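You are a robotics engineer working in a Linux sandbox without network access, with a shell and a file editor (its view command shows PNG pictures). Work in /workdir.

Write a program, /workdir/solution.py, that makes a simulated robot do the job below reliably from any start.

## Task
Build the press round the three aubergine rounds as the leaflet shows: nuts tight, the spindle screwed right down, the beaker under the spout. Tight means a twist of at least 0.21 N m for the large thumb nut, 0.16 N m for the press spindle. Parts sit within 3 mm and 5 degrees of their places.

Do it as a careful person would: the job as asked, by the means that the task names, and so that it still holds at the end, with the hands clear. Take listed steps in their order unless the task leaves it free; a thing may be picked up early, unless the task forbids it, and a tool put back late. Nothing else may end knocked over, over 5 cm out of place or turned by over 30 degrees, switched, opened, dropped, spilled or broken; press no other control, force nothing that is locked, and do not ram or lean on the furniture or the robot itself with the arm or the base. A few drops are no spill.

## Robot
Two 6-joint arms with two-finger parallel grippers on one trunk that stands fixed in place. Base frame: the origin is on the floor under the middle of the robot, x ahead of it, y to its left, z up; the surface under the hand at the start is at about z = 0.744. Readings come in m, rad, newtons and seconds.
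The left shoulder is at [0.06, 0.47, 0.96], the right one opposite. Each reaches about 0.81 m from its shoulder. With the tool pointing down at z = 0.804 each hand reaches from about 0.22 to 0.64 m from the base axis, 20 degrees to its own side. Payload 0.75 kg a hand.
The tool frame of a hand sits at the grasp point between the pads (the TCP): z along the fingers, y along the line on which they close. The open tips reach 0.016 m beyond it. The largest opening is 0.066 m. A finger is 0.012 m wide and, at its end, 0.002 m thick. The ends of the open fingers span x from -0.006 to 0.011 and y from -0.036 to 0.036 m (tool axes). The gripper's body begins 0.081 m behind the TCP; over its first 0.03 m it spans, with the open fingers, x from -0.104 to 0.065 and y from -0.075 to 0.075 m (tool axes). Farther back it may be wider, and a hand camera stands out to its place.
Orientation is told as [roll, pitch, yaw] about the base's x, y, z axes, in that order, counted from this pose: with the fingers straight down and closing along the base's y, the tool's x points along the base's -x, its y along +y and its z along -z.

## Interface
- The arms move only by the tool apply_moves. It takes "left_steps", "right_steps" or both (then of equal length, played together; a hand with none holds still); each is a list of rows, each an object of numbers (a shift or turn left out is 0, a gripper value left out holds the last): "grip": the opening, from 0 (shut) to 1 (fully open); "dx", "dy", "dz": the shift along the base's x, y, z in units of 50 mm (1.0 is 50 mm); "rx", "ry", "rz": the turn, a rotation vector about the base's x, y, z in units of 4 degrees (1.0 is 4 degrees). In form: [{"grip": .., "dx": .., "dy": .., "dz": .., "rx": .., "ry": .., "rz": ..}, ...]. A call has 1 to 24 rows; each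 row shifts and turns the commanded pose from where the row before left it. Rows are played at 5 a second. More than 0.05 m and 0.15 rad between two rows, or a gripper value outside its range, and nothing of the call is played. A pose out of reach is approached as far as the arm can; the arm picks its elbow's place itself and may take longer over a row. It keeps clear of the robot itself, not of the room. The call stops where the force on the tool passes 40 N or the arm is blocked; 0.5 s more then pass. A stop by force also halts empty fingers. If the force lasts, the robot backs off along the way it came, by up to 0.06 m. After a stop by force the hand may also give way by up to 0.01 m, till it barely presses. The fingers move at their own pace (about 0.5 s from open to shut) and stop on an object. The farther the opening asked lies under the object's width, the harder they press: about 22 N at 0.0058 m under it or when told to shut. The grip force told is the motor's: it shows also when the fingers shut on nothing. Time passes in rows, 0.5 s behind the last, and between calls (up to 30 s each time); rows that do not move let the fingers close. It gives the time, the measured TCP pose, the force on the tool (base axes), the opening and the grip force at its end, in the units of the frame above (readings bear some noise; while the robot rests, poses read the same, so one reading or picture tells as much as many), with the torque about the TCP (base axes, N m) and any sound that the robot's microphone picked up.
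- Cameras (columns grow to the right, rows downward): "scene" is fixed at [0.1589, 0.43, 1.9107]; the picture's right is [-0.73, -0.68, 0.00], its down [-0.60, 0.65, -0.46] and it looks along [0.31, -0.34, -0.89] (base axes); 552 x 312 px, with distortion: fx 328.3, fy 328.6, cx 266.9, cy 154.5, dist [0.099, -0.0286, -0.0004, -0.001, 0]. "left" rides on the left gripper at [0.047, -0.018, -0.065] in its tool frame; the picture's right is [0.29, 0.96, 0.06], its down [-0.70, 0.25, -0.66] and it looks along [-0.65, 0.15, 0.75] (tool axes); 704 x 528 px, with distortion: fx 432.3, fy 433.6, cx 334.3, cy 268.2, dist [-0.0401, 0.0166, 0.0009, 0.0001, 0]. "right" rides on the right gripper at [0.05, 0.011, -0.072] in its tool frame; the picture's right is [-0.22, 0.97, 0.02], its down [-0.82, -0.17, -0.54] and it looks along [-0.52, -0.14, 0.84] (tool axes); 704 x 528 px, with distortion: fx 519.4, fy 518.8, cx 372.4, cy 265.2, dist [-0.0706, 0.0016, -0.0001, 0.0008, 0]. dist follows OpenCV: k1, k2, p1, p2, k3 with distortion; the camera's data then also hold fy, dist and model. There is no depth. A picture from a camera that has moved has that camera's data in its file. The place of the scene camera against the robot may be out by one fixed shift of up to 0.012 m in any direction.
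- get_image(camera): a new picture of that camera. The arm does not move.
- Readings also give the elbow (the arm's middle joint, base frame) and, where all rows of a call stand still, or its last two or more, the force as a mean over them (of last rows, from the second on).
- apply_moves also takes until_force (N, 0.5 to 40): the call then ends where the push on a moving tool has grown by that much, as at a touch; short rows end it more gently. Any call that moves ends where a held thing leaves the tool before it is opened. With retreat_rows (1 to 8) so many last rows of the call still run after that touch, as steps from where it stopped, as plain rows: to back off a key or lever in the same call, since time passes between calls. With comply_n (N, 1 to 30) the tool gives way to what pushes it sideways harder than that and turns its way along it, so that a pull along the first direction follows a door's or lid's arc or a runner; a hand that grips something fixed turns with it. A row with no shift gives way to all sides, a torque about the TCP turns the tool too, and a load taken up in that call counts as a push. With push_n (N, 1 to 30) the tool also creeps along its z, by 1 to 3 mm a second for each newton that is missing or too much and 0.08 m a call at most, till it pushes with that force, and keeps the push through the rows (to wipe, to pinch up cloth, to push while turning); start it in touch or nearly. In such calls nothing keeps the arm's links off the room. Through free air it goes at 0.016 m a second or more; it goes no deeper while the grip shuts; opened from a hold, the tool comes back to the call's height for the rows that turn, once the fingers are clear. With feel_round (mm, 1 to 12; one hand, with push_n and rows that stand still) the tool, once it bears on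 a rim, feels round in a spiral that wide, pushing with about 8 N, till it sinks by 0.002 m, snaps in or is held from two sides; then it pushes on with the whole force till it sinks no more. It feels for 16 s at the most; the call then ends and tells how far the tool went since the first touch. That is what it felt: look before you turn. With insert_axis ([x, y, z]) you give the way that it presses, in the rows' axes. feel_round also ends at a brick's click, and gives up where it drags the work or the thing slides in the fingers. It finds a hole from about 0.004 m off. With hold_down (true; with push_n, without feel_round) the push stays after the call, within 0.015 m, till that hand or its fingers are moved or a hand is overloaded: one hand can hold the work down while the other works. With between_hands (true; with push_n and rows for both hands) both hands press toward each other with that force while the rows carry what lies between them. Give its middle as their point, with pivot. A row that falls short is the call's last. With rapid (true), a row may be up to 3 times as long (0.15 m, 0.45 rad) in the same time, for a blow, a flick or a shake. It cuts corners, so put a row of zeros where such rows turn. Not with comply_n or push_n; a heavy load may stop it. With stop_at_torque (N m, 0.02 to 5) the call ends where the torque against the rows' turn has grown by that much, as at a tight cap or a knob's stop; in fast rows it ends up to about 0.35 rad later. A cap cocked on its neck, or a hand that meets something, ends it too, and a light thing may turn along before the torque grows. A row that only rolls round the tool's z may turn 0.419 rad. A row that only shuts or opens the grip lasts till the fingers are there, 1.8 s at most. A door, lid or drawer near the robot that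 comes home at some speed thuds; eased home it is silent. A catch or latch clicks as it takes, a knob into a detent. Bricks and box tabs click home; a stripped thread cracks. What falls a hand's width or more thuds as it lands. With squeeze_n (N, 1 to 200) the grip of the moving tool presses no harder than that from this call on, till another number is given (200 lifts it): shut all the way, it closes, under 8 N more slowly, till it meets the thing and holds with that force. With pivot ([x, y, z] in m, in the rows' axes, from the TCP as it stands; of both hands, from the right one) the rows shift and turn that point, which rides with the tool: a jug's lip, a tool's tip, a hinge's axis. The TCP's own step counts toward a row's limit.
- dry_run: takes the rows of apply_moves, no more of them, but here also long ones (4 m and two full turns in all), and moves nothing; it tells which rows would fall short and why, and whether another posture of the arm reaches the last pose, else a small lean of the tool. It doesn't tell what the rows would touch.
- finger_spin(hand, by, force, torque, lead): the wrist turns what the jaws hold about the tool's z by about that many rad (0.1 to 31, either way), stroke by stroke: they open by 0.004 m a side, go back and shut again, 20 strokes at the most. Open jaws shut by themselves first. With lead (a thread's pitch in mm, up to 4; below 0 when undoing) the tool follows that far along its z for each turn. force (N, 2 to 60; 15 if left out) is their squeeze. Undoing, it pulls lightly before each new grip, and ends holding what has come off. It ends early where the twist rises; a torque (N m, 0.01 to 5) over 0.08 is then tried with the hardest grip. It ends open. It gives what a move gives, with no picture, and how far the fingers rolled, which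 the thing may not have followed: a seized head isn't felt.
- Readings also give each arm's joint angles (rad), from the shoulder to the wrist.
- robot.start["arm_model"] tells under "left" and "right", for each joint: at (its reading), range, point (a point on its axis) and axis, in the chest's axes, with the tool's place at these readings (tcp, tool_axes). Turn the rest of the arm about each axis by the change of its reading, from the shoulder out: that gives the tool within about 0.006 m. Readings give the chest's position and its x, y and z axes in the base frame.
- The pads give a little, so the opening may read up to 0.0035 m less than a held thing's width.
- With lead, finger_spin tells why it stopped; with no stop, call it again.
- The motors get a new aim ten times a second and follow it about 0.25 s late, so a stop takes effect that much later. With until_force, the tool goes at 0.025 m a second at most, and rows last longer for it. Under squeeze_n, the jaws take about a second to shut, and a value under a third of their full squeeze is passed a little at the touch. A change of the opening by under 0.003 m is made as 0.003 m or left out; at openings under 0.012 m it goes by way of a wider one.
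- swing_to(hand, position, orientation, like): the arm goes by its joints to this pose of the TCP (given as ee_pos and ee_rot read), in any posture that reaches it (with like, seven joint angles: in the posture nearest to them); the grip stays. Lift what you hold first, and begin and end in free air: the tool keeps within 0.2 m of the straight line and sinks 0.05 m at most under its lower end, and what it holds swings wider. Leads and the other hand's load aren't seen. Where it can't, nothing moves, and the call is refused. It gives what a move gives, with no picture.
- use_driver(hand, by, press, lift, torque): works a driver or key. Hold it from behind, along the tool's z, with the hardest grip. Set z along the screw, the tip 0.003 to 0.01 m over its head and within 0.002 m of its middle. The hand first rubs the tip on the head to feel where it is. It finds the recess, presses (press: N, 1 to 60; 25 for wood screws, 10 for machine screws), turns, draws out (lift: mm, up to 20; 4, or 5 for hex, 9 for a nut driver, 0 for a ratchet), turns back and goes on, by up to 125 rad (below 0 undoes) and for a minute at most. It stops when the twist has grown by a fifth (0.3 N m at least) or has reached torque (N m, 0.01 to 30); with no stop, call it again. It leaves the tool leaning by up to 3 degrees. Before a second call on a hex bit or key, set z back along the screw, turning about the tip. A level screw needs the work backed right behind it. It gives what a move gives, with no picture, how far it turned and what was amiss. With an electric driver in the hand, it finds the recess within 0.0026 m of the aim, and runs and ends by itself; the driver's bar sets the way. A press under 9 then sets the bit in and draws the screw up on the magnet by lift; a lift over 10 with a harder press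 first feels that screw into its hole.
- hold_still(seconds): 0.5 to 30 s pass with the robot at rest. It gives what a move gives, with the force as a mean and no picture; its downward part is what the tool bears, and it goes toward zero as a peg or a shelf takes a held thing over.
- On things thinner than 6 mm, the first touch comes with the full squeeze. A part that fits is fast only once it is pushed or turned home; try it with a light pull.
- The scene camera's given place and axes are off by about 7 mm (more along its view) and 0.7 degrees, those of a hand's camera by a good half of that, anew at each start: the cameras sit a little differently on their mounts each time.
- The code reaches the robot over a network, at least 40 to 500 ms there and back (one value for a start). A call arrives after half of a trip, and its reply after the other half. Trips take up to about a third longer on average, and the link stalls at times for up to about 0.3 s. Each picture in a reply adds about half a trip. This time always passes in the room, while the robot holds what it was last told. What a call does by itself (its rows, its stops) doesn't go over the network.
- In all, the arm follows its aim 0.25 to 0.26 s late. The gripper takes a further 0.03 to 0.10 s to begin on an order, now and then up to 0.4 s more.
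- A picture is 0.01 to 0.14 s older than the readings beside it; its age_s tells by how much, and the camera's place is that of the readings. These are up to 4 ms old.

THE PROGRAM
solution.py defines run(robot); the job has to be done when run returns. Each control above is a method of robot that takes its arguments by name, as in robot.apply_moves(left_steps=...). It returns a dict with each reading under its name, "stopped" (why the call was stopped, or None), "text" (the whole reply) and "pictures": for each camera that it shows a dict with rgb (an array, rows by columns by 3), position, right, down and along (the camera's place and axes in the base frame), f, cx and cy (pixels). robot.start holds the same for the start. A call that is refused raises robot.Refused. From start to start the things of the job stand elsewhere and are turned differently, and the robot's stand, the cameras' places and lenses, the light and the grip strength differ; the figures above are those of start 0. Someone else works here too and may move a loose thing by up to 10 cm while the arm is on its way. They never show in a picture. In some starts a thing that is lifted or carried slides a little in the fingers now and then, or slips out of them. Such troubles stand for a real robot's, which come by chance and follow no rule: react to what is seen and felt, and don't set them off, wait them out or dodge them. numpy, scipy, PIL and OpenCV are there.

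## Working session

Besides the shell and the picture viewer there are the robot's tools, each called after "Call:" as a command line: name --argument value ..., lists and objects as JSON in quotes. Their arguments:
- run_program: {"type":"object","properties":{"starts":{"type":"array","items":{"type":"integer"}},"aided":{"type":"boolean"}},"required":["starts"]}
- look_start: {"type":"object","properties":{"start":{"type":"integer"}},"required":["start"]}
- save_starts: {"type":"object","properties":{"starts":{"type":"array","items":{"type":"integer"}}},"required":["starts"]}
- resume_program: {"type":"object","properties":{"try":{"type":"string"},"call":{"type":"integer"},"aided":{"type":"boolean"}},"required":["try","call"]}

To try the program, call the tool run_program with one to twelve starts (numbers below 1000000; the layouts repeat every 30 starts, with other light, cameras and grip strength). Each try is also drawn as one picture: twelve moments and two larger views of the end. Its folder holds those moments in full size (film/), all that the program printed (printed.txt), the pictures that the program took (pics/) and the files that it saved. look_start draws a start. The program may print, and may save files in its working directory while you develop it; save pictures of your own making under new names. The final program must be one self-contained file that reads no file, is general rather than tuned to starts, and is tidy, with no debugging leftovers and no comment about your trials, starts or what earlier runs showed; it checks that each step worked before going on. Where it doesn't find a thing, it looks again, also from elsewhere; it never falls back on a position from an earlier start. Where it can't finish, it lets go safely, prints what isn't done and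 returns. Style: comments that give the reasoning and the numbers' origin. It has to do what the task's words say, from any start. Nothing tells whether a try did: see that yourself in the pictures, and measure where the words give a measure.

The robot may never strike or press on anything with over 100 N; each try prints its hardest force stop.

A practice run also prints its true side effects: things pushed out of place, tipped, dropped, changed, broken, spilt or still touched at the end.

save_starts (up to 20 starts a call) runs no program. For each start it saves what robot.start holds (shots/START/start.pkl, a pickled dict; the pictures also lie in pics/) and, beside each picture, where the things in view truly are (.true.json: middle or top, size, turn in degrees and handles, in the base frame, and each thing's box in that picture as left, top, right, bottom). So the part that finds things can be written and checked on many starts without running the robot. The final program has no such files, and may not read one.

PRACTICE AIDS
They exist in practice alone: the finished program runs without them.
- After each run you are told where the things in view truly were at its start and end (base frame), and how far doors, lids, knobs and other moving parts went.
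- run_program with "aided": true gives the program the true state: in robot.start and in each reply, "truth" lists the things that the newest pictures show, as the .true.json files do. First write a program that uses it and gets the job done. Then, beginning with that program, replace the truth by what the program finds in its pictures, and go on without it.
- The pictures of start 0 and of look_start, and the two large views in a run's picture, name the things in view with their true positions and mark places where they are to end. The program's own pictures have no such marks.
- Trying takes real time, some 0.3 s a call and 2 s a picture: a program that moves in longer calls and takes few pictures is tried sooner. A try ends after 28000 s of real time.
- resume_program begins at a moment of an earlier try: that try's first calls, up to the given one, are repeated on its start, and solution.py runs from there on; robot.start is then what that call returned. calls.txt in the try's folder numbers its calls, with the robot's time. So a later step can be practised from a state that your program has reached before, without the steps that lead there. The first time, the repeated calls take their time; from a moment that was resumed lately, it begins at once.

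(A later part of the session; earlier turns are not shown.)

```bash
cd /workdir && cat src/00* src/10* src/20* 2>/dev/null
```

```text
import itertools
from functools import cache, cached_property, lru_cache

import cv2
import numpy as np
from scipy.optimize import least_squares
from scipy.spatial.transform import Rotation

MM = 0.001
DEG = np.pi / 180
EX, EY, UP = np.eye(3)


# ---------------------------------------------------------------- geometry

def frame(R=None, p=(0, 0, 0)):
    T = np.eye(4)
    if R is not None:
        T[:3, :3] = R
    T[:3, 3] = p
    return T


def shift(x=0.0, y=0.0, z=0.0):
    return frame(None, (x, y, z))


def rot(v):
    return cv2.Rodrigues(np.array(v, float))[0]


def rotvec(R):
    return Rotation.from_matrix(R[:3, :3]).as_rotvec()


def turn(axis, angle):
    return frame(rot(np.multiply(axis, angle)))


def inv(T):
    return frame(T[:3, :3].T, -T[:3, :3].T @ T[:3, 3])


def put(T, points):
    return np.asarray(points, float) @ T[:3, :3].T + T[:3, 3]


def nudged(T, x):
    """T shifted by x[:3] and turned by x[3:] about its own origin, in the outer axes."""
    return frame(rot(x[3:6]) @ T[:3, :3], T[:3, 3] + x[:3])


def gap(A, B):
    """The nudge that takes B to A."""
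    return np.r_[A[:3, 3] - B[:3, 3], rotvec(A[:3, :3] @ B[:3, :3].T)]


def norm(v):
    return np.linalg.norm(v, axis=-1)


def unit(v):
    return v / (np.linalg.norm(v, axis=-1, keepdims=True) + 1e-12)


def dot(a, b):
    return (a * b).sum(-1, keepdims=True)


def heading(v):
    return np.arctan2(v[1], v[0])


def wrap(angle, period=2 * np.pi):
    return (angle + period / 2) % period - period / 2


def angle_between(a, b):
    return np.arctan2(norm(np.cross(a, b)), a @ b)


def ngon(n, apothem):
    a = (np.arange(n) - 0.5) * 2 * np.pi / n
    return np.c_[np.cos(a), np.sin(a)] * apothem / np.cos(np.pi / n)


def rectangle(x, y):
    (x0, x1), (y0, y1) = sorted(x), sorted(y)
    return [(x0, y0), (x1, y0), (x1, y1), (x0, y1)]


class Shape:
    """Convex solids and the edges that a camera sees of them. Built in mm, kept in m."""

    def __init__(self, scale=1.0, step=2.5):
        self.mm = scale * MM
        self.step = step
        self.rows = np.zeros((0, 15))
        self.solids = []
        self.corners = []

    def count(self, length):
        return max(1, round(length / self.step))

    def _add(self, points, tangent, face_a, face_b, bevel, radius, weight):
        n = len(points)
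        axes = [np.broadcast_to(v, (n, 3)) for v in (tangent, face_a, face_b)]
        rest = np.tile([bevel * self.mm, radius * self.mm, weight], (n, 1))
        self.rows = np.r_[self.rows, np.hstack([points * self.mm, *axes, rest])]

    def line(self, a, b, face_a=UP, face_b=UP, bevel=0, weight=1, radius=0):
        a, b = np.array(a, float), np.array(b, float)
        n = self.count(norm(b - a))
        points = a + np.outer((np.arange(n) + 0.5) / n, b - a)
        self._add(points, unit(b - a), face_a, face_b, bevel, radius, weight)
        return self

    def circle(self, r, z, at=(0, 0), face=1, wall=0, bevel=0, weight=1):
        """A round edge of an upper (face 1) or lower face; its wall looks out (1), in (-1) or isn't seen."""
        n = max(20, self.count(2 * np.pi * r))
        a = np.arange(n) * 2 * np.pi / n
        out = np.c_[np.cos(a), np.sin(a), 0 * a]
        self._add(out * r + [*at, z], np.cross(UP, out), UP * face, out * wall if wall else UP * face,
                  bevel, 0, weight)
        return self

    def loft(self, low, high, bevel=0, top=1, foot=1, sides=1):
        """The solid between two level polygons; top, foot and sides weigh its edges."""
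        low, high = np.array(low, float), np.array(high, float)
        walls = unit(np.cross(np.roll(low, -1, 0) - low, high - low))
        offsets = np.r_[dot(walls, low)[:, 0], high[0, 2], -low[0, 2]]
        self.solids.append(np.c_[np.r_[walls, [UP, -UP]], offsets * self.mm])
        self.corners.append(np.r_[low, high] * self.mm)
        for i in range(len(low)):
            if top:
                self.line(high[i - 1], high[i], UP, walls[i - 1], bevel, top)
            if foot:
                self.line(low[i - 1], low[i], -UP, walls[i - 1], bevel, foot)
            if sides:
                self.line(low[i], high[i], walls[i - 1], walls[i], bevel, sides)
        return self

    def prism(self, outline, z0, z1, **edges):
        return self.loft([(*p, z0) for p in outline], [(*p, z1) for p in outline], **edges)

    def box(self, x, y, z, **edges):
        return self.prism(rectangle(x, y), *z, **edges)

    def block(self, x, y, z):
        return self.box(x, y, z, top=0, foot=0, sides=0)

    def cylinder(self, r, z0, z1, at=(0, 0), bevel=0, top=1, foot=1, sides=1):
        self.prism(ngon(16, r * 0.99) + at, z0, z1, top=0, foot=0, sides=0)
        if top:
            self.circle(r, z1, at, 1, 1, bevel, top)
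        if foot:
            self.circle(r, z0, at, -1, 1, bevel, foot)
        if sides:
            for side in (1, -1):
                self.line([*at, z0], [*at, z1], weight=sides, radius=side * r)
        return self

    def join(self, other, T, weight=1.0):
        R = T[:3, :3]
        rows = other.rows.copy()
        rows[:, :12] = (rows[:, :12].reshape(-1, 3) @ R.T).reshape(-1, 12)
        rows[:, :3] += T[:3, 3]
        rows[:, 14] *= weight
        self.rows = np.r_[self.rows, rows[rows[:, 14] > 0]]
        for planes, corners in zip(other.solids, other.corners):
            normals = planes[:, :3] @ R.T
            self.solids.append(np.c_[normals, planes[:, 3] + normals @ T[:3, 3]])
            self.corners.append(put(T, corners))
        return self

    def edges(self, eye):
        """Edge points as seen from eye, their tangents and weights (0 where they face away)."""
        P, T, A, B = (self.rows[:, i:i + 3] for i in (0, 3, 6, 9))
        bevel, radius = self.rows[:, 12:13], self.rows[:, 13:14]
        sight = eye - P
        sees_a, sees_b = dot(sight, A) > 0, dot(sight, B) > 0
        across = sight - T * dot(sight, T)
        far = norm(across)[:, None] + 1e-9
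        aside = np.cross(T, across) / far
        # A rounded edge shows its middle as a crease, but its grazing line as an outline.
        middle = unit(A + B)
        out = np.where(sees_a & sees_b, middle, aside * np.sign(dot(aside, middle)))
        P = P + bevel * (out - (A + B) / (1 + dot(A, B)))
        # The outline of a round wall is where the sight grazes it.
        k = np.clip(radius / far, -0.99, 0.99)
        P = P + radius * (aside * np.sqrt(1 - k * k) + across / far * k)
        soft = sees_a & sees_b & (bevel > 0.8 * MM)
        weight = (sees_a | sees_b | (radius != 0)) * np.where(soft, 0.25, 1.0)
        return P, T, weight[:, 0] * self.rows[:, 14]

    def hides(self, points, eye, grow):
        """Which of the points lie behind this shape, grown by so much, as seen from eye."""
        hidden = np.zeros(len(points), bool)
        ray = unit(points - eye)
        for planes, corners in zip(self.solids, self.corners):
            middle = corners.mean(0)
            reach = norm(corners - middle).max() + abs(grow)
            near = np.flatnonzero((middle - eye) @ (middle - eye) - (ray @ (middle - eye)) ** 2 < reach ** 2)
            if len(near):
                a = points[near] @ planes[:, :3].T - planes[:, 3] - grow
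                b = eye @ planes[:, :3].T - planes[:, 3] - grow
                t = a / (a - b + 1e-12)
                enter = np.where(a > 0, np.where(b > 0, 2, t), 0).max(1)
                leave = np.where((a <= 0) & (b > 0), t, 1).min(1)
                hidden[near] |= enter < leave
        return hidden

    def holds(self, points):
        """Which of the points lie inside this shape."""
        return np.any([(points @ planes[:, :3].T < planes[:, 3]).all(-1) for planes in self.solids], 0)
# ---------------------------------------------------------------- the things
# Sizes are in mm, measured in pictures of a full-size kit; all parts of a kit share one scale.

class Body:
    def __init__(self, shape, T):
        self.shape, self.T = shape, T


POST_Y, POST_TOP, STUD_TOP = 85, 188, 226.1
BLOCK_TOP, SLOT_BOTTOM, FLOOR = 62, 57, 72


def base_shape(scale):
    """The origin is under the middle of the foot, the spout points along -x."""
    shape = Shape(scale, 3)
    shape.box((-61.8, 61.8), (-99.8, 99.8), (0.6, 8.5), bevel=2)
    shape.box((-119.1, -61), (-29.7, 29.7), (0.6, 3.5), bevel=1)
    shape.cylinder(27, 8.5, 47.5, top=0, foot=0, sides=0)
    shape.cylinder(65.9, 47.5, 68.1, bevel=1).circle(62.6, 68.1)
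    shape.prism(ngon(8, 56.8), 68.1, FLOOR, foot=0, sides=0)
    shape.box((-78, -64), (-7.9, 7.9), (48.4, 55.9), bevel=1.5)
    for k in range(8):
        slot = put(turn(UP, k * np.pi / 4), [(*p, FLOOR) for p in rectangle((39.45, 52.6), (-13.55, 13.55))])
        for i in range(4):
            shape.line(slot[i - 1], slot[i])
    for side in (1, -1):
        shape.box((-15.7, 15.7), (side * 69, side * 99.4), (8.5, BLOCK_TOP), bevel=1.5, foot=0.2, top=0.5)
        shape.cylinder(7.9, BLOCK_TOP, POST_TOP, (0, side * POST_Y), bevel=1, foot=0)
        shape.cylinder(3.75, POST_TOP, STUD_TOP, (0, side * POST_Y), bevel=1, foot=0)
    return shape


BOARD = 12


def board_shape(scale):
    """The board with its racks, pegs and stand, and the leaflet behind it. The origin is the press's place."""
    shape = Shape(scale, 5).box((-139.3, 199.7), (-439.2, 439.2), (-BOARD, 0), bevel=1.5, foot=0.3)
    for x in (-91.6, -23.5):
        for side in (1, -1):
            shape.box((x + side * 7.2, x + side * 14.7), (158.8, 380.1), (0, 16))
        shape.block((x - 7, x + 7), (146.6, 165), (0, 16)).block((x - 7, x + 7), (374, 392.3), (0, 16))
    for y in (-344.4, -404.4):
        shape.cylinder(7.1, 0, 13.6, (5.2, y))
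    shape.cylinder(16.7, 0, 38.6, (140.7, 344.6)).circle(6.7, 38.6, (140.7, 344.6))
    low, high = ([(*p, z) for p in rectangle(x, (-218, 218))] for x, z in (((215, 400), -BOARD), ((325, 400), 305)))
    return shape.loft(low, high, top=0, foot=0, sides=0)


def hoop_shape(scale):
    shape = Shape(scale)
    outer, inner = ngon(20, 58.4), ngon(20, 54.7)
    for k in range(20):
        shape.prism([inner[k - 1], outer[k - 1], outer[k], inner[k]], 0, 14, top=0, foot=0, sides=0)
    for z, face in ((13.8, 1), (0.2, -1)):
        shape.circle(58.7, z, face=face, wall=1).circle(54.7, z, face=face, wall=-1)
        shape.circle(8.7, z, (0, POST_Y), face).circle(8.7, z, (0, -POST_Y), face)
    return shape.box((-14.9, 14.9), (56, 99.8), (0.2, 13.8)).box((-14.9, 14.9), (-56, -99.8), (0.2, 13.8))


def crossbar_shape(scale):
    shape = Shape(scale).box((-15.9, 15.9), (-103, 103), (0.1, 15.9))
    for (z, face), (y, r) in itertools.product(((15.9, 1), (0.1, -1)), ((0, 6.6), (POST_Y, 4.5), (-POST_Y, 4.5))):
        shape.circle(r, z, (0, y), face)
    return shape


def spindle_shape(scale):
    shape = Shape(scale, 1.5).cylinder(5.6, 0, 35.7, bevel=1, top=0).cylinder(9.6, 35.7, 39.9)
    return shape.cylinder(6, 39.9, 59.3, top=0.5, foot=0.5).prism(ngon(8, 20.2), 59.3, 73.1, bevel=0.3)


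def finger_section(z, x0, x1, inner, outer, taper):
    return [(x0, inner, z), (x1, inner, z), (x1 - taper, outer, z), (x0 + taper, outer, z)]


def fingers_shape(opening):
    """Both fingers in the tool frame. Only their ends bear edges: these show the camera where it sits."""
    tip = finger_section(15.8, -1.6, 8.95, 0.27, 0.4, 0)
    pad = finger_section(-10, -9.9, 17.1, 2.3, 12.8, 3.5)
    knuckle = finger_section(-42, -22, 29, 3, 31, 5)
    root = finger_section(-70, -24, 29, 3, 42, 3)
    finger = Shape(step=1).loft(pad, tip, foot=0)
    finger.loft(knuckle, pad, top=0, foot=0, sides=0).loft(root, knuckle, top=0, foot=0, sides=0)
    out = shift(y=opening / 2)
    return Shape(step=1).join(finger, out).join(finger, np.diag([1.0, -1, 1, 1]) @ out)


@cache
def hand_shape(opening_mm):
    """The fingers, their rail, the bracket, the camera and the wrist."""
    shape = fingers_shape(opening_mm * MM)
    shape.block((-30, 32), (-77, 77), (-100, -68)).block((-107, -20), (-25, 25), (-138, -90))
    return shape.block((28, 70), (-32, 32), (-95, -52)).block((-32, 36), (-36, 36), (-225, -100))
```

```bash
cd /workdir && cat src/30* src/35* src/40*
```

```text
# ---------------------------------------------------------------- pictures

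WAYS = 8                    # edges are sorted into so many directions
SPREADS = (7, 3, 1)         # px by which an edge may miss, from the rough search to the fine one
UNSEEN = 0.2                # what an edge scores where the camera can't tell


def doubled_slopes(image):
    """The squared slope with its angle doubled, so that the colours add up whichever side is the brighter."""
    gx, gy = (cv2.Sobel(image, -1, *order, scale=1 / 8) for order in ((1, 0), (0, 1)))
    parts = [cv2.transform(part, np.ones((1, 3), np.float32)) for part in (gx * gx - gy * gy, 2 * gx * gy)]
    return cv2.GaussianBlur(cv2.merge(parts), (0, 0), 0.7)


class Picture:
    """A picture with the lens's distortion taken out, and the camera's pose T."""

    def __init__(self, data):
        rgb = np.asarray(data["rgb"], np.uint8)
        self.K = np.array([[data["f"], 0, data["cx"]], [0, data.get("fy", data["f"]), data["cy"]], [0, 0, 1]])
        lens = np.array(data.get("dist", np.zeros(5)), float)
        maps = cv2.initUndistortRectifyMap(self.K, lens, None, self.K, rgb.shape[1::-1], cv2.CV_32FC1)
        self.rgb = cv2.remap(rgb, *maps, cv2.INTER_CUBIC, borderMode=cv2.BORDER_REPLICATE)
        u, _, vt = np.linalg.svd(np.c_[data["right"], data["down"], data["along"]])
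        self.T = frame(u @ vt, data["position"])
        self.screens = []       # what stood in the way when it was taken, and has moved since
        self.cover(Shape(), self.T)

    @property
    def eye(self):
        return self.T[:3, 3]

    def pixels(self, points):
        Q = (points - self.eye) @ self.T[:3, :3]
        return Q[..., :2] / np.maximum(Q[..., 2:], 1 * MM) * self.K.diagonal()[:2] + self.K[:2, 2]

    def pixel_rates(self, points, origin):
        """How the points' pixels move as they are nudged about origin: n x 6 x 2."""
        moves = np.concatenate([np.broadcast_to(np.eye(3), (len(points), 3, 3)),
                                np.cross(np.eye(3), (points - origin)[:, None])], 1)
        return (self.pixels(points[:, None] + 1e-6 * moves) - self.pixels(points)[:, None]) / 1e-6

    def cells(self, pixels):
        rows, columns = self.free.shape
        return (np.clip(pixels[..., 1] + 0.5, 0, rows - 1).astype(np.int32),
                np.clip(pixels[..., 0] + 0.5, 0, columns - 1).astype(np.int32))

    def shows(self, points):
        return self.free[self.cells(self.pixels(points))] > 0

    def cover(self, shape, T):
        """Mark the picture's rim, and what the shape hides, as unusable."""
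        self.free = np.pad(np.ones(np.subtract(self.rgb.shape[:2], 6), np.uint8), 3)
        for corners in shape.corners:
            P = put(T, corners)
            P = np.concatenate([P + (P[:, None] - P) * k for k in np.linspace(0, 0.5, 6)]).reshape(-1, 3)
            hull = cv2.convexHull(np.clip(self.pixels(P), -9000, 9000).astype(np.int32))
            cv2.fillConvexPoly(self.free, hull, 0)
            cv2.polylines(self.free, [hull], True, 0, 9)

    @property
    @lru_cache(13)
    def smooth(self):
        return cv2.GaussianBlur(self.rgb.astype(np.float32), (0, 0), 0.7)

    @property
    @lru_cache(1)
    def slopes(self):
        """Size and direction of the colour's change at each pixel."""
        a, b = cv2.split(doubled_slopes(self.smooth))
        return np.sqrt(np.hypot(a, b)), np.arctan2(b, a) / 2

    @cached_property
    def grain(self):
        """The slope that noise alone gives: most of a picture is plain."""
        return max(0.5, float(np.percentile(self.slopes[0][::4, ::4], 40)))

    @cached_property
    def light(self):
        return float(np.median(self.rgb.max(2)[self.free > 0]))

    @property
    @lru_cache(13)
    def edge_maps(self):
        """For each spread and direction: how clear an edge there is near each pixel, of 255."""
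        size, angle = self.slopes
        y, x = np.indices(size.shape, np.float32)
        clear = 255 * self.free * size ** 2 / (size ** 2 + (3.5 * self.grain) ** 2)
        for way in (1, -1):
            clear *= size >= cv2.remap(size, x + way * np.cos(angle), y + way * np.sin(angle), cv2.INTER_LINEAR)
        at = clear > 40
        thin = np.zeros((WAYS, *size.shape), np.uint8)
        for k in range(WAYS):
            thin[k][at] = clear[at] * np.clip(2 - 1.7 * abs(wrap(angle[at] * WAYS / np.pi - k, WAYS)), 0, 1)
        maps = []
        for spread in SPREADS:
            disc = cv2.getStructuringElement(cv2.MORPH_ELLIPSE, (2 * spread + 1,) * 2)
            wide = np.array([cv2.GaussianBlur(cv2.dilate(m, disc), (0, 0), 0.2 + 0.45 * spread) for m in thin])
            # In clutter, edges run every way and prove little.
            clutter = (wide.sum(0, np.uint16) // (2 * WAYS)).astype(np.uint8)
            wide = np.where(self.free, wide - np.minimum(wide, clutter), np.uint8(255 * UNSEEN))
            maps.append(wide[:, ::2, ::2].copy() if spread > 1 else wide)
        return maps

    def nearest_edges(self, pixels, normals, reach):
        """For each pixel: how far along its normal the likeliest edge lies, and how clear it is."""
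        steps = np.arange(-reach - 2, reach + 3)
        line = (pixels[:, None] + normals[:, None] * steps[:, None]).astype(np.float32)
        along = np.float32(normals[:, None, ::-1] * [1, -1])
        colours = sum(cv2.remap(self.smooth, line + along * k, None, cv2.INTER_LINEAR) for k in (-2, 0, 2)) / 3
        slope = norm(colours[:, 2:] - colours[:, :-2]) / 2 / self.grain
        slope *= cv2.remap(self.free, line[:, 1:-1], None, cv2.INTER_NEAREST)
        a, b, c = slope[:, :-2], slope[:, 1:-1], slope[:, 2:]
        offsets = steps[2:-2] + np.clip((a - c) / (2 * a - 4 * b + 2 * c - 1e-6), -0.5, 0.5)
        clear = ((b > a) & (b >= c) & (a * c > 0) & (b > 2)) * b / (b + 6)
        best = np.arange(len(pixels)), (clear * np.exp(-(offsets / reach) ** 2)).argmax(1)
        return offsets[best], clear[best]


class Outline:
    """The edges of a body that a picture should show, if the body is where it is thought to be."""

    def __init__(self, picture, body, others=()):
        eye = put(inv(body.T), picture.eye)
        P, T, weight = body.shape.edges(eye)
        points = put(body.T, P)
        seen = np.flatnonzero((weight > 0) & picture.shows(points))
        lifted = P[seen] + unit(eye - P[seen]) * 2 * body.shape.rows[seen, 12:13]
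        seen = seen[~body.shape.hides(lifted, eye, -0.8 * MM)]
        for other in (*others, *picture.screens):
            if other is not body and len(seen):
                there = inv(other.T)
                seen = seen[~other.shape.hides(put(there, points[seen]), put(there, picture.eye), 0.3 * MM)]
        self.picture = picture
        self.points, self.weight = points[seen], weight[seen]
        self.share = self.weight.sum() / (weight.sum() + 1e-9)
        self.pixels = picture.pixels(self.points)
        along = picture.pixels(self.points + T[seen] @ body.T[:3, :3].T * body.shape.step * MM) - self.pixels
        self.normals = unit(along)[:, ::-1] * [1, -1]
        # Points that crowd within a few pixels tell the same thing.
        self.weight = self.weight * np.minimum(norm(along) / 4, 1)
        self.ways = np.round(heading(self.normals.T) * WAYS / np.pi).astype(int) % WAYS

    def scores(self, pixels, level):
        rows, columns = (index >> int(SPREADS[level] > 1) for index in self.picture.cells(pixels))
        return self.picture.edge_maps[level][self.ways, rows, columns] @ np.float32(self.weight) / 255

    def thin_out(self, most):
        keep = slice(None, None, len(self.points) // most + 1)
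        self.points, self.weight = self.points[keep], self.weight[keep] * keep.step
        self.pixels, self.normals, self.ways = self.pixels[keep], self.normals[keep], self.ways[keep]
        return self


def doubt(shifts, turns, axes=np.eye(3), lever=(0, 0, 0)):
    """A root of a pose's covariance, from mm and degrees; lever leads from the point it turns about to its origin."""
    sizes = np.r_[np.broadcast_to(shifts, 3) * MM, np.broadcast_to(turns, 3) * DEG]
    root = np.kron(np.eye(2), axes[:3, :3]) * sizes
    root[:3, 3:] = np.cross(root[3:, 3:].T, lever).T
    return root


def agreement(pictures, body, others=()):
    """How well the pictures show the body's edges (0 to 1), and from how many points that is judged."""
    outlines = [Outline(picture, body, others) for picture in pictures]
    count = sum(o.weight.sum() for o in outlines)
    return sum(o.scores(o.pixels, -1) for o in outlines) / (count + 3), count


def search(pictures, body, spread, others=(), tries=1500):
    """Move the body to the pose within its doubt whose edges show best: many tries, of which the best breed."""
    outlines = [Outline(picture, body, others).thin_out(260) for picture in pictures]
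    count = sum(o.weight.sum() for o in outlines)
    if count < 5:
        return
    rates = [np.einsum("nkp,kj->jnp", o.picture.pixel_rates(o.points, body.T[:3, 3]), spread).reshape(6, -1)
             for o in outlines]
    stacked = np.hstack(rates)
    moved = 2 * stacked @ stacked.T / stacked.shape[1]
    random = np.random.default_rng(0)
    x = random.normal(size=(tries, 6))
    for level, px in ((0, 4), (0, 3), (1, 2), (1, 1.3), (1, 0.8), (2, 0.5), (2, 0.3)):
        score = sum(o.scores(np.float32(x @ J).reshape(len(x), -1, 2) + np.float32(o.pixels), level)
                    for o, J in zip(outlines, rates)) / count
        best = x[np.argsort(0.004 * (x * x).sum(1) - score)[:tries // 40]]
        step = np.linalg.cholesky(np.linalg.inv(3 * moved / px ** 2 + 6 * np.eye(6)))
        x = np.r_[best, np.repeat(best, 12, 0) + random.normal(size=(12 * len(best), 6)) @ step.T]
    body.T = nudged(body.T, spread @ best[0])


def refine(pictures, bodies, priors, others=(), reaches=(5, 4, 3, 2, 2)):
    """Fit edges by least squares. priors maps each picture or body that may move to (pose, doubt).

    Returns the information that the pictures gave, six rows for each of them.
    """
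    slot = {mover: slice(6 * i, 6 * i + 6) for i, mover in enumerate(priors)}
    size = 6 * len(slot)
    for reach in reaches:
        J, offsets, weights = np.zeros((0, size)), np.zeros(0), np.zeros(0)
        for picture, body in itertools.product(pictures, bodies):
            outline = Outline(picture, body, [*bodies, *others])
            if len(outline.points):
                offset, clear = picture.nearest_edges(outline.pixels, outline.normals, reach)
                rows = np.zeros((len(offset), size))
                for mover, sign in ((body, 1), (picture, -1)):
                    if mover in slot:
                        rates = picture.pixel_rates(outline.points, mover.T[:3, 3])
                        rows[:, slot[mover]] = sign * np.einsum("nkp,np->nk", rates, outline.normals)
                J, offsets, weights = np.r_[J, rows], np.r_[offsets, offset], np.r_[weights, clear * outline.weight]
        stiff, pull = np.zeros((size, size)), np.zeros(size)
        for mover, (T, spread) in priors.items():
            at = slot[mover]
            stiff[at, at] = np.linalg.inv(spread @ spread.T)
            pull[at] = stiff[at, at] @ gap(T, mover.T)
        x = np.zeros(size)
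        for tolerance in (0.6 * reach, 0.45 * reach, 0.45 * reach):
            trust = weights / (1 + ((offsets - J @ x) / tolerance) ** 2) ** 2
            information = J.T @ (J * trust[:, None])
            x = np.linalg.solve(information + stiff, J.T @ (trust * offsets) + pull)
        for mover in priors:
            mover.T = nudged(mover.T, x[slot[mover]])
    return information


def match(pictures, body, spread, others=(), tries=1500):
    """Find the body's pose within its doubt. Tells how well it then shows."""
    before = body.T
    search(pictures, body, spread, others, tries)
    refine(pictures, [body], {body: (before, spread)}, others, (3, 3, 2, 2))
    return agreement(pictures, body, others)[0]
class Plan:
    """Level edges as on a drawing from above, layer by layer: an edge in a layer shows there from every side."""
    CELL, LAYER = 2 * MM, 3 * MM

    def __init__(self, pictures, low, high):
        self.pictures, self.low = pictures, np.array(low)
        self.size = np.ceil((high - self.low) / self.CELL).astype(int)
        self.layers = {}

    def layer(self, index):
        """Edges as complex numbers (how clear, and twice the direction), and how dark it is there."""
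        if index not in self.layers:
            total, views = np.zeros((*self.size, 3), np.float32), np.full(self.size, 0.5, np.float32)
            fine = self.CELL / 2
            sheet = np.array([[0, fine, self.low[0] - fine / 2], [fine, 0, self.low[1] - fine / 2],
                              [0, 0, index * self.LAYER], [0, 0, 1]])
            x, y = (self.low[k] + self.CELL * np.arange(self.size[k], dtype=np.float32) for k in (0, 1))
            for picture in self.pictures:
                H = picture.K @ (inv(picture.T) @ sheet)[:3]
                flat, free = (cv2.warpPerspective(image, H, 2 * self.size[::-1], flags=cv2.WARP_INVERSE_MAP | 1)
                              for image in (picture.smooth, picture.free))
                edges = doubled_slopes(flat)
                edges /= (cv2.magnitude(*cv2.split(edges)) + (4 * picture.grain) ** 2)[..., None]
                drop = (picture.eye[2] - index * self.LAYER) ** 2
                steep = drop / (drop + (x[:, None] - picture.eye[0]) ** 2 + (y - picture.eye[1]) ** 2)
                weight = np.float32(free[::2, ::2] * steep ** 2)
                dark = np.clip(2.2 - 2.5 * flat[::2, ::2].max(2) / picture.light, 0, 1)
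                edges = cv2.resize(edges, self.size[::-1], interpolation=cv2.INTER_AREA)
                total += np.dstack([edges, dark]) * weight[..., None]
                views += weight
            a, b, dark = cv2.split(cv2.GaussianBlur(total / views[..., None], (0, 0), 0.6))
            self.layers[index] = a + np.complex64(1j) * b, cv2.blur(dark, (5, 5))
        return self.layers[index]

    def under(self, point):
        """The layer of a point of a part, and the slices that pair the part's places with the point's."""
        i, j, k = np.round(point / [self.CELL, self.CELL, self.LAYER]).astype(int)
        rows, columns = self.size
        return (self.layer(k), np.s_[max(-i, 0):rows - i, max(-j, 0):columns - j],
                np.s_[max(i, 0):rows + i, max(j, 0):columns + j])

    def places(self, kind, rests, grounds, most):
        """The likeliest poses of a part that rests in one of the given ways, at any heading, with their scores."""
        best, which, poses = np.zeros(self.size, np.float32), np.zeros(self.size, int), []
        for rest in rests:
            lying, eye = Shape().join(kind.shape, rest), np.array([1e-4, 1e-4, 10])
            points, tangents, weights = lying.edges(eye)
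            seen = np.flatnonzero((weights > 0) & (abs(tangents[:, 2]) < 0.7) & ~lying.hides(points, eye, -1.2 * MM))
            seen = np.random.default_rng(0).permutation(seen)[:70]
            points, ways = points[seen], np.exp(2j * heading(tangents[seen].T))
            step = min(15 * DEG, 3.5 * MM / norm(points[:, :2]).max())
            for yaw, ground in itertools.product(np.arange(0, kind.period(rest) + 1e-9, step), grounds):
                T = shift(z=ground) @ turn(UP, yaw)
                total = np.zeros(self.size, np.complex64)
                for point, way in zip(put(T, points), np.complex64(ways * np.exp(2j * yaw) / len(ways))):
                    (edges, _), here, there = self.under(point)
                    total[here] += edges[there] * way
                score = total.real
                if kind.black is not None:
                    (_, dark), here, there = self.under(put(T @ rest, kind.black))
                    score[here] *= 0.3 + 1.7 * dark[there]
                which[score > best] = len(poses)
                best = np.maximum(best, score)
                poses.append(T @ rest)
        peaks = np.argwhere(best == cv2.dilate(best, np.ones((9, 9))))
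        peaks = peaks[np.argsort(-best[tuple(peaks.T)])[:most]]
        return [(best[i, j], shift(*self.low + self.CELL * np.array([i, j])) @ poses[which[i, j]]) for i, j in peaks]


def red_ring(picture, height):
    """Where a picture best shows the press's tray, a red ring round a grey floor, at about that height."""
    cell = 3 * MM
    grid = np.moveaxis(np.mgrid[0.3:0.8:cell, -0.35:0.4:cell, height:height + 0.5], 0, -1)[:, :, 0]
    flat = cv2.remap(picture.smooth, np.float32(picture.pixels(grid)), None, cv2.INTER_LINEAR) + 8
    radius = norm(np.moveaxis(np.mgrid[-22:23, -22:23], 0, -1)) * cell
    ring, floor = abs(radius - 54 * MM) < 9 * MM, radius < 32 * MM
    redness = np.log(flat[..., 0] / flat[..., 1])
    # The least red quarter of the ring counts, so that a red bar doesn't pass for it.
    quarter = ring * np.outer(*[np.arange(45) < 23] * 2)
    quarters = [cv2.filter2D(redness, -1, np.rot90(quarter / quarter.sum(), k).copy()) for k in range(4)]
    score = np.min(quarters, 0) - 0.7 * cv2.filter2D(redness, -1, floor / floor.sum())
    return grid[np.unravel_index((score * picture.shows(grid)).argmax(), score.shape)]
# ---------------------------------------------------------------- the arms' build (from arm_model)

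UPPER_ARM, FOREARM, HAND, KINK = 0.30586, 0.3, 0.19975, 0.19597
# The joints are kept off their stops, off a straight elbow and off a straight wrist.
LOWEST = np.array([-1.45, -0.7, 0.48, -1.7, 0.25, -2.95])
HIGHEST = np.array([1.45, 1.19, 2.3, 1.7, 2.1, 2.95])
STOPS = np.array([[-3, -1.8, 0.25, -3, -1.8, -3.04], [3, 1.215, 3.1, 3, 2.19, 3.04]])
DOWN = np.diag([-1.0, 1, -1])
WIDEST = 0.066


def about(axis, angles):
    R = np.zeros((*np.shape(angles), 3, 3))
    i, j = (axis + 1) % 3, (axis + 2) % 3
    R[..., axis, axis] = 1
    R[..., i, i] = R[..., j, j] = np.cos(angles)
    R[..., j, i] = np.sin(angles)
    R[..., i, j] = -R[..., j, i]
    return R


def frames(R, p):
    T = np.zeros((*np.broadcast_shapes(R.shape[:-2], np.shape(p)[:-1]), 4, 4))
    T[..., :3, :3], T[..., :3, 3], T[..., 3, 3] = R, p, 1
    return T


def leaned(toward, lean, roll=0.0):
    """Tool axes with the fingers leaning from straight down toward a heading."""
    return about(2, toward) @ about(1, -lean) @ DOWN @ about(2, roll)


def links(shoulder, q):
    """Elbow, wrist and tool axes for the joints (waist, shoulder, elbow, roll, pitch, roll)."""
    waist = about(2, q[..., 0])
    elbow = shoulder + UPPER_ARM * (waist @ about(1, q[..., 1] + KINK - np.pi / 2))[..., 0]
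    forearm = waist @ about(1, q[..., 1] + q[..., 2] - np.pi / 2)
    axes = forearm @ about(0, q[..., 3]) @ about(1, q[..., 4]) @ about(0, q[..., 5]) @ about(1, np.pi / 2)
    return elbow, elbow + FOREARM * forearm[..., 0], axes


def forward(shoulder, q):
    _, wrist, axes = links(shoulder, q)
    return frames(axes, wrist + HAND * axes[..., 2])


def tool_steps(a, b):
    """How the tool shifts and turns from each of the joints a to those of b."""
    A, B = forward(0, a), forward(0, b)
    turns = Rotation.from_matrix(B[..., :3, :3] @ A[..., :3, :3].swapaxes(-1, -2)).as_rotvec()
    return np.c_[(B - A)[:, :3, 3], turns]


def joint_rates(q):
    """How the tool shifts and turns with each joint: 6 x 6."""
    return tool_steps(q, q + 1e-6 * np.eye(6)).T / 1e-6


def row_shares(steps):
    """How much each step takes of what a row may do, 0.05 m and 0.15 rad."""
    return np.maximum(norm(steps[:, :3]) / 0.05, norm(steps[:, 3:]) / 0.15)


def backward(shoulder, T):
    """The joints for tool poses, elbow up and wrist bent down. Out of reach, the arm comes out straight."""
    x, y, z = np.moveaxis(T[..., :3, 3] - HAND * T[..., :3, 2] - shoulder, -1, 0)
    cosine = (x * x + y * y + z * z - UPPER_ARM ** 2 - FOREARM ** 2) / (2 * UPPER_ARM * FOREARM)
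    bend = np.arccos(np.clip(cosine, -1, 1))
    rise = np.arctan2(z, np.hypot(x, y)) + np.arctan2(FOREARM * np.sin(bend), UPPER_ARM + FOREARM * np.cos(bend))
    waist = np.arctan2(y, x)
    W = about(1, rise - bend) @ about(2, -waist) @ T[..., :3, :3] @ about(1, -np.pi / 2)
    return np.stack([waist, np.pi / 2 - KINK - rise, bend + KINK, np.arctan2(W[..., 1, 0], -W[..., 2, 0]),
                     np.arccos(np.clip(W[..., 0, 0], -1, 1)), np.arctan2(W[..., 0, 1], W[..., 0, 2])], -1)


def leeway(q):
    """How far (rad) the joints are from their limits; below 0 the pose can't be held."""
    return np.minimum(q - LOWEST, HIGHEST - q).min(-1)
```

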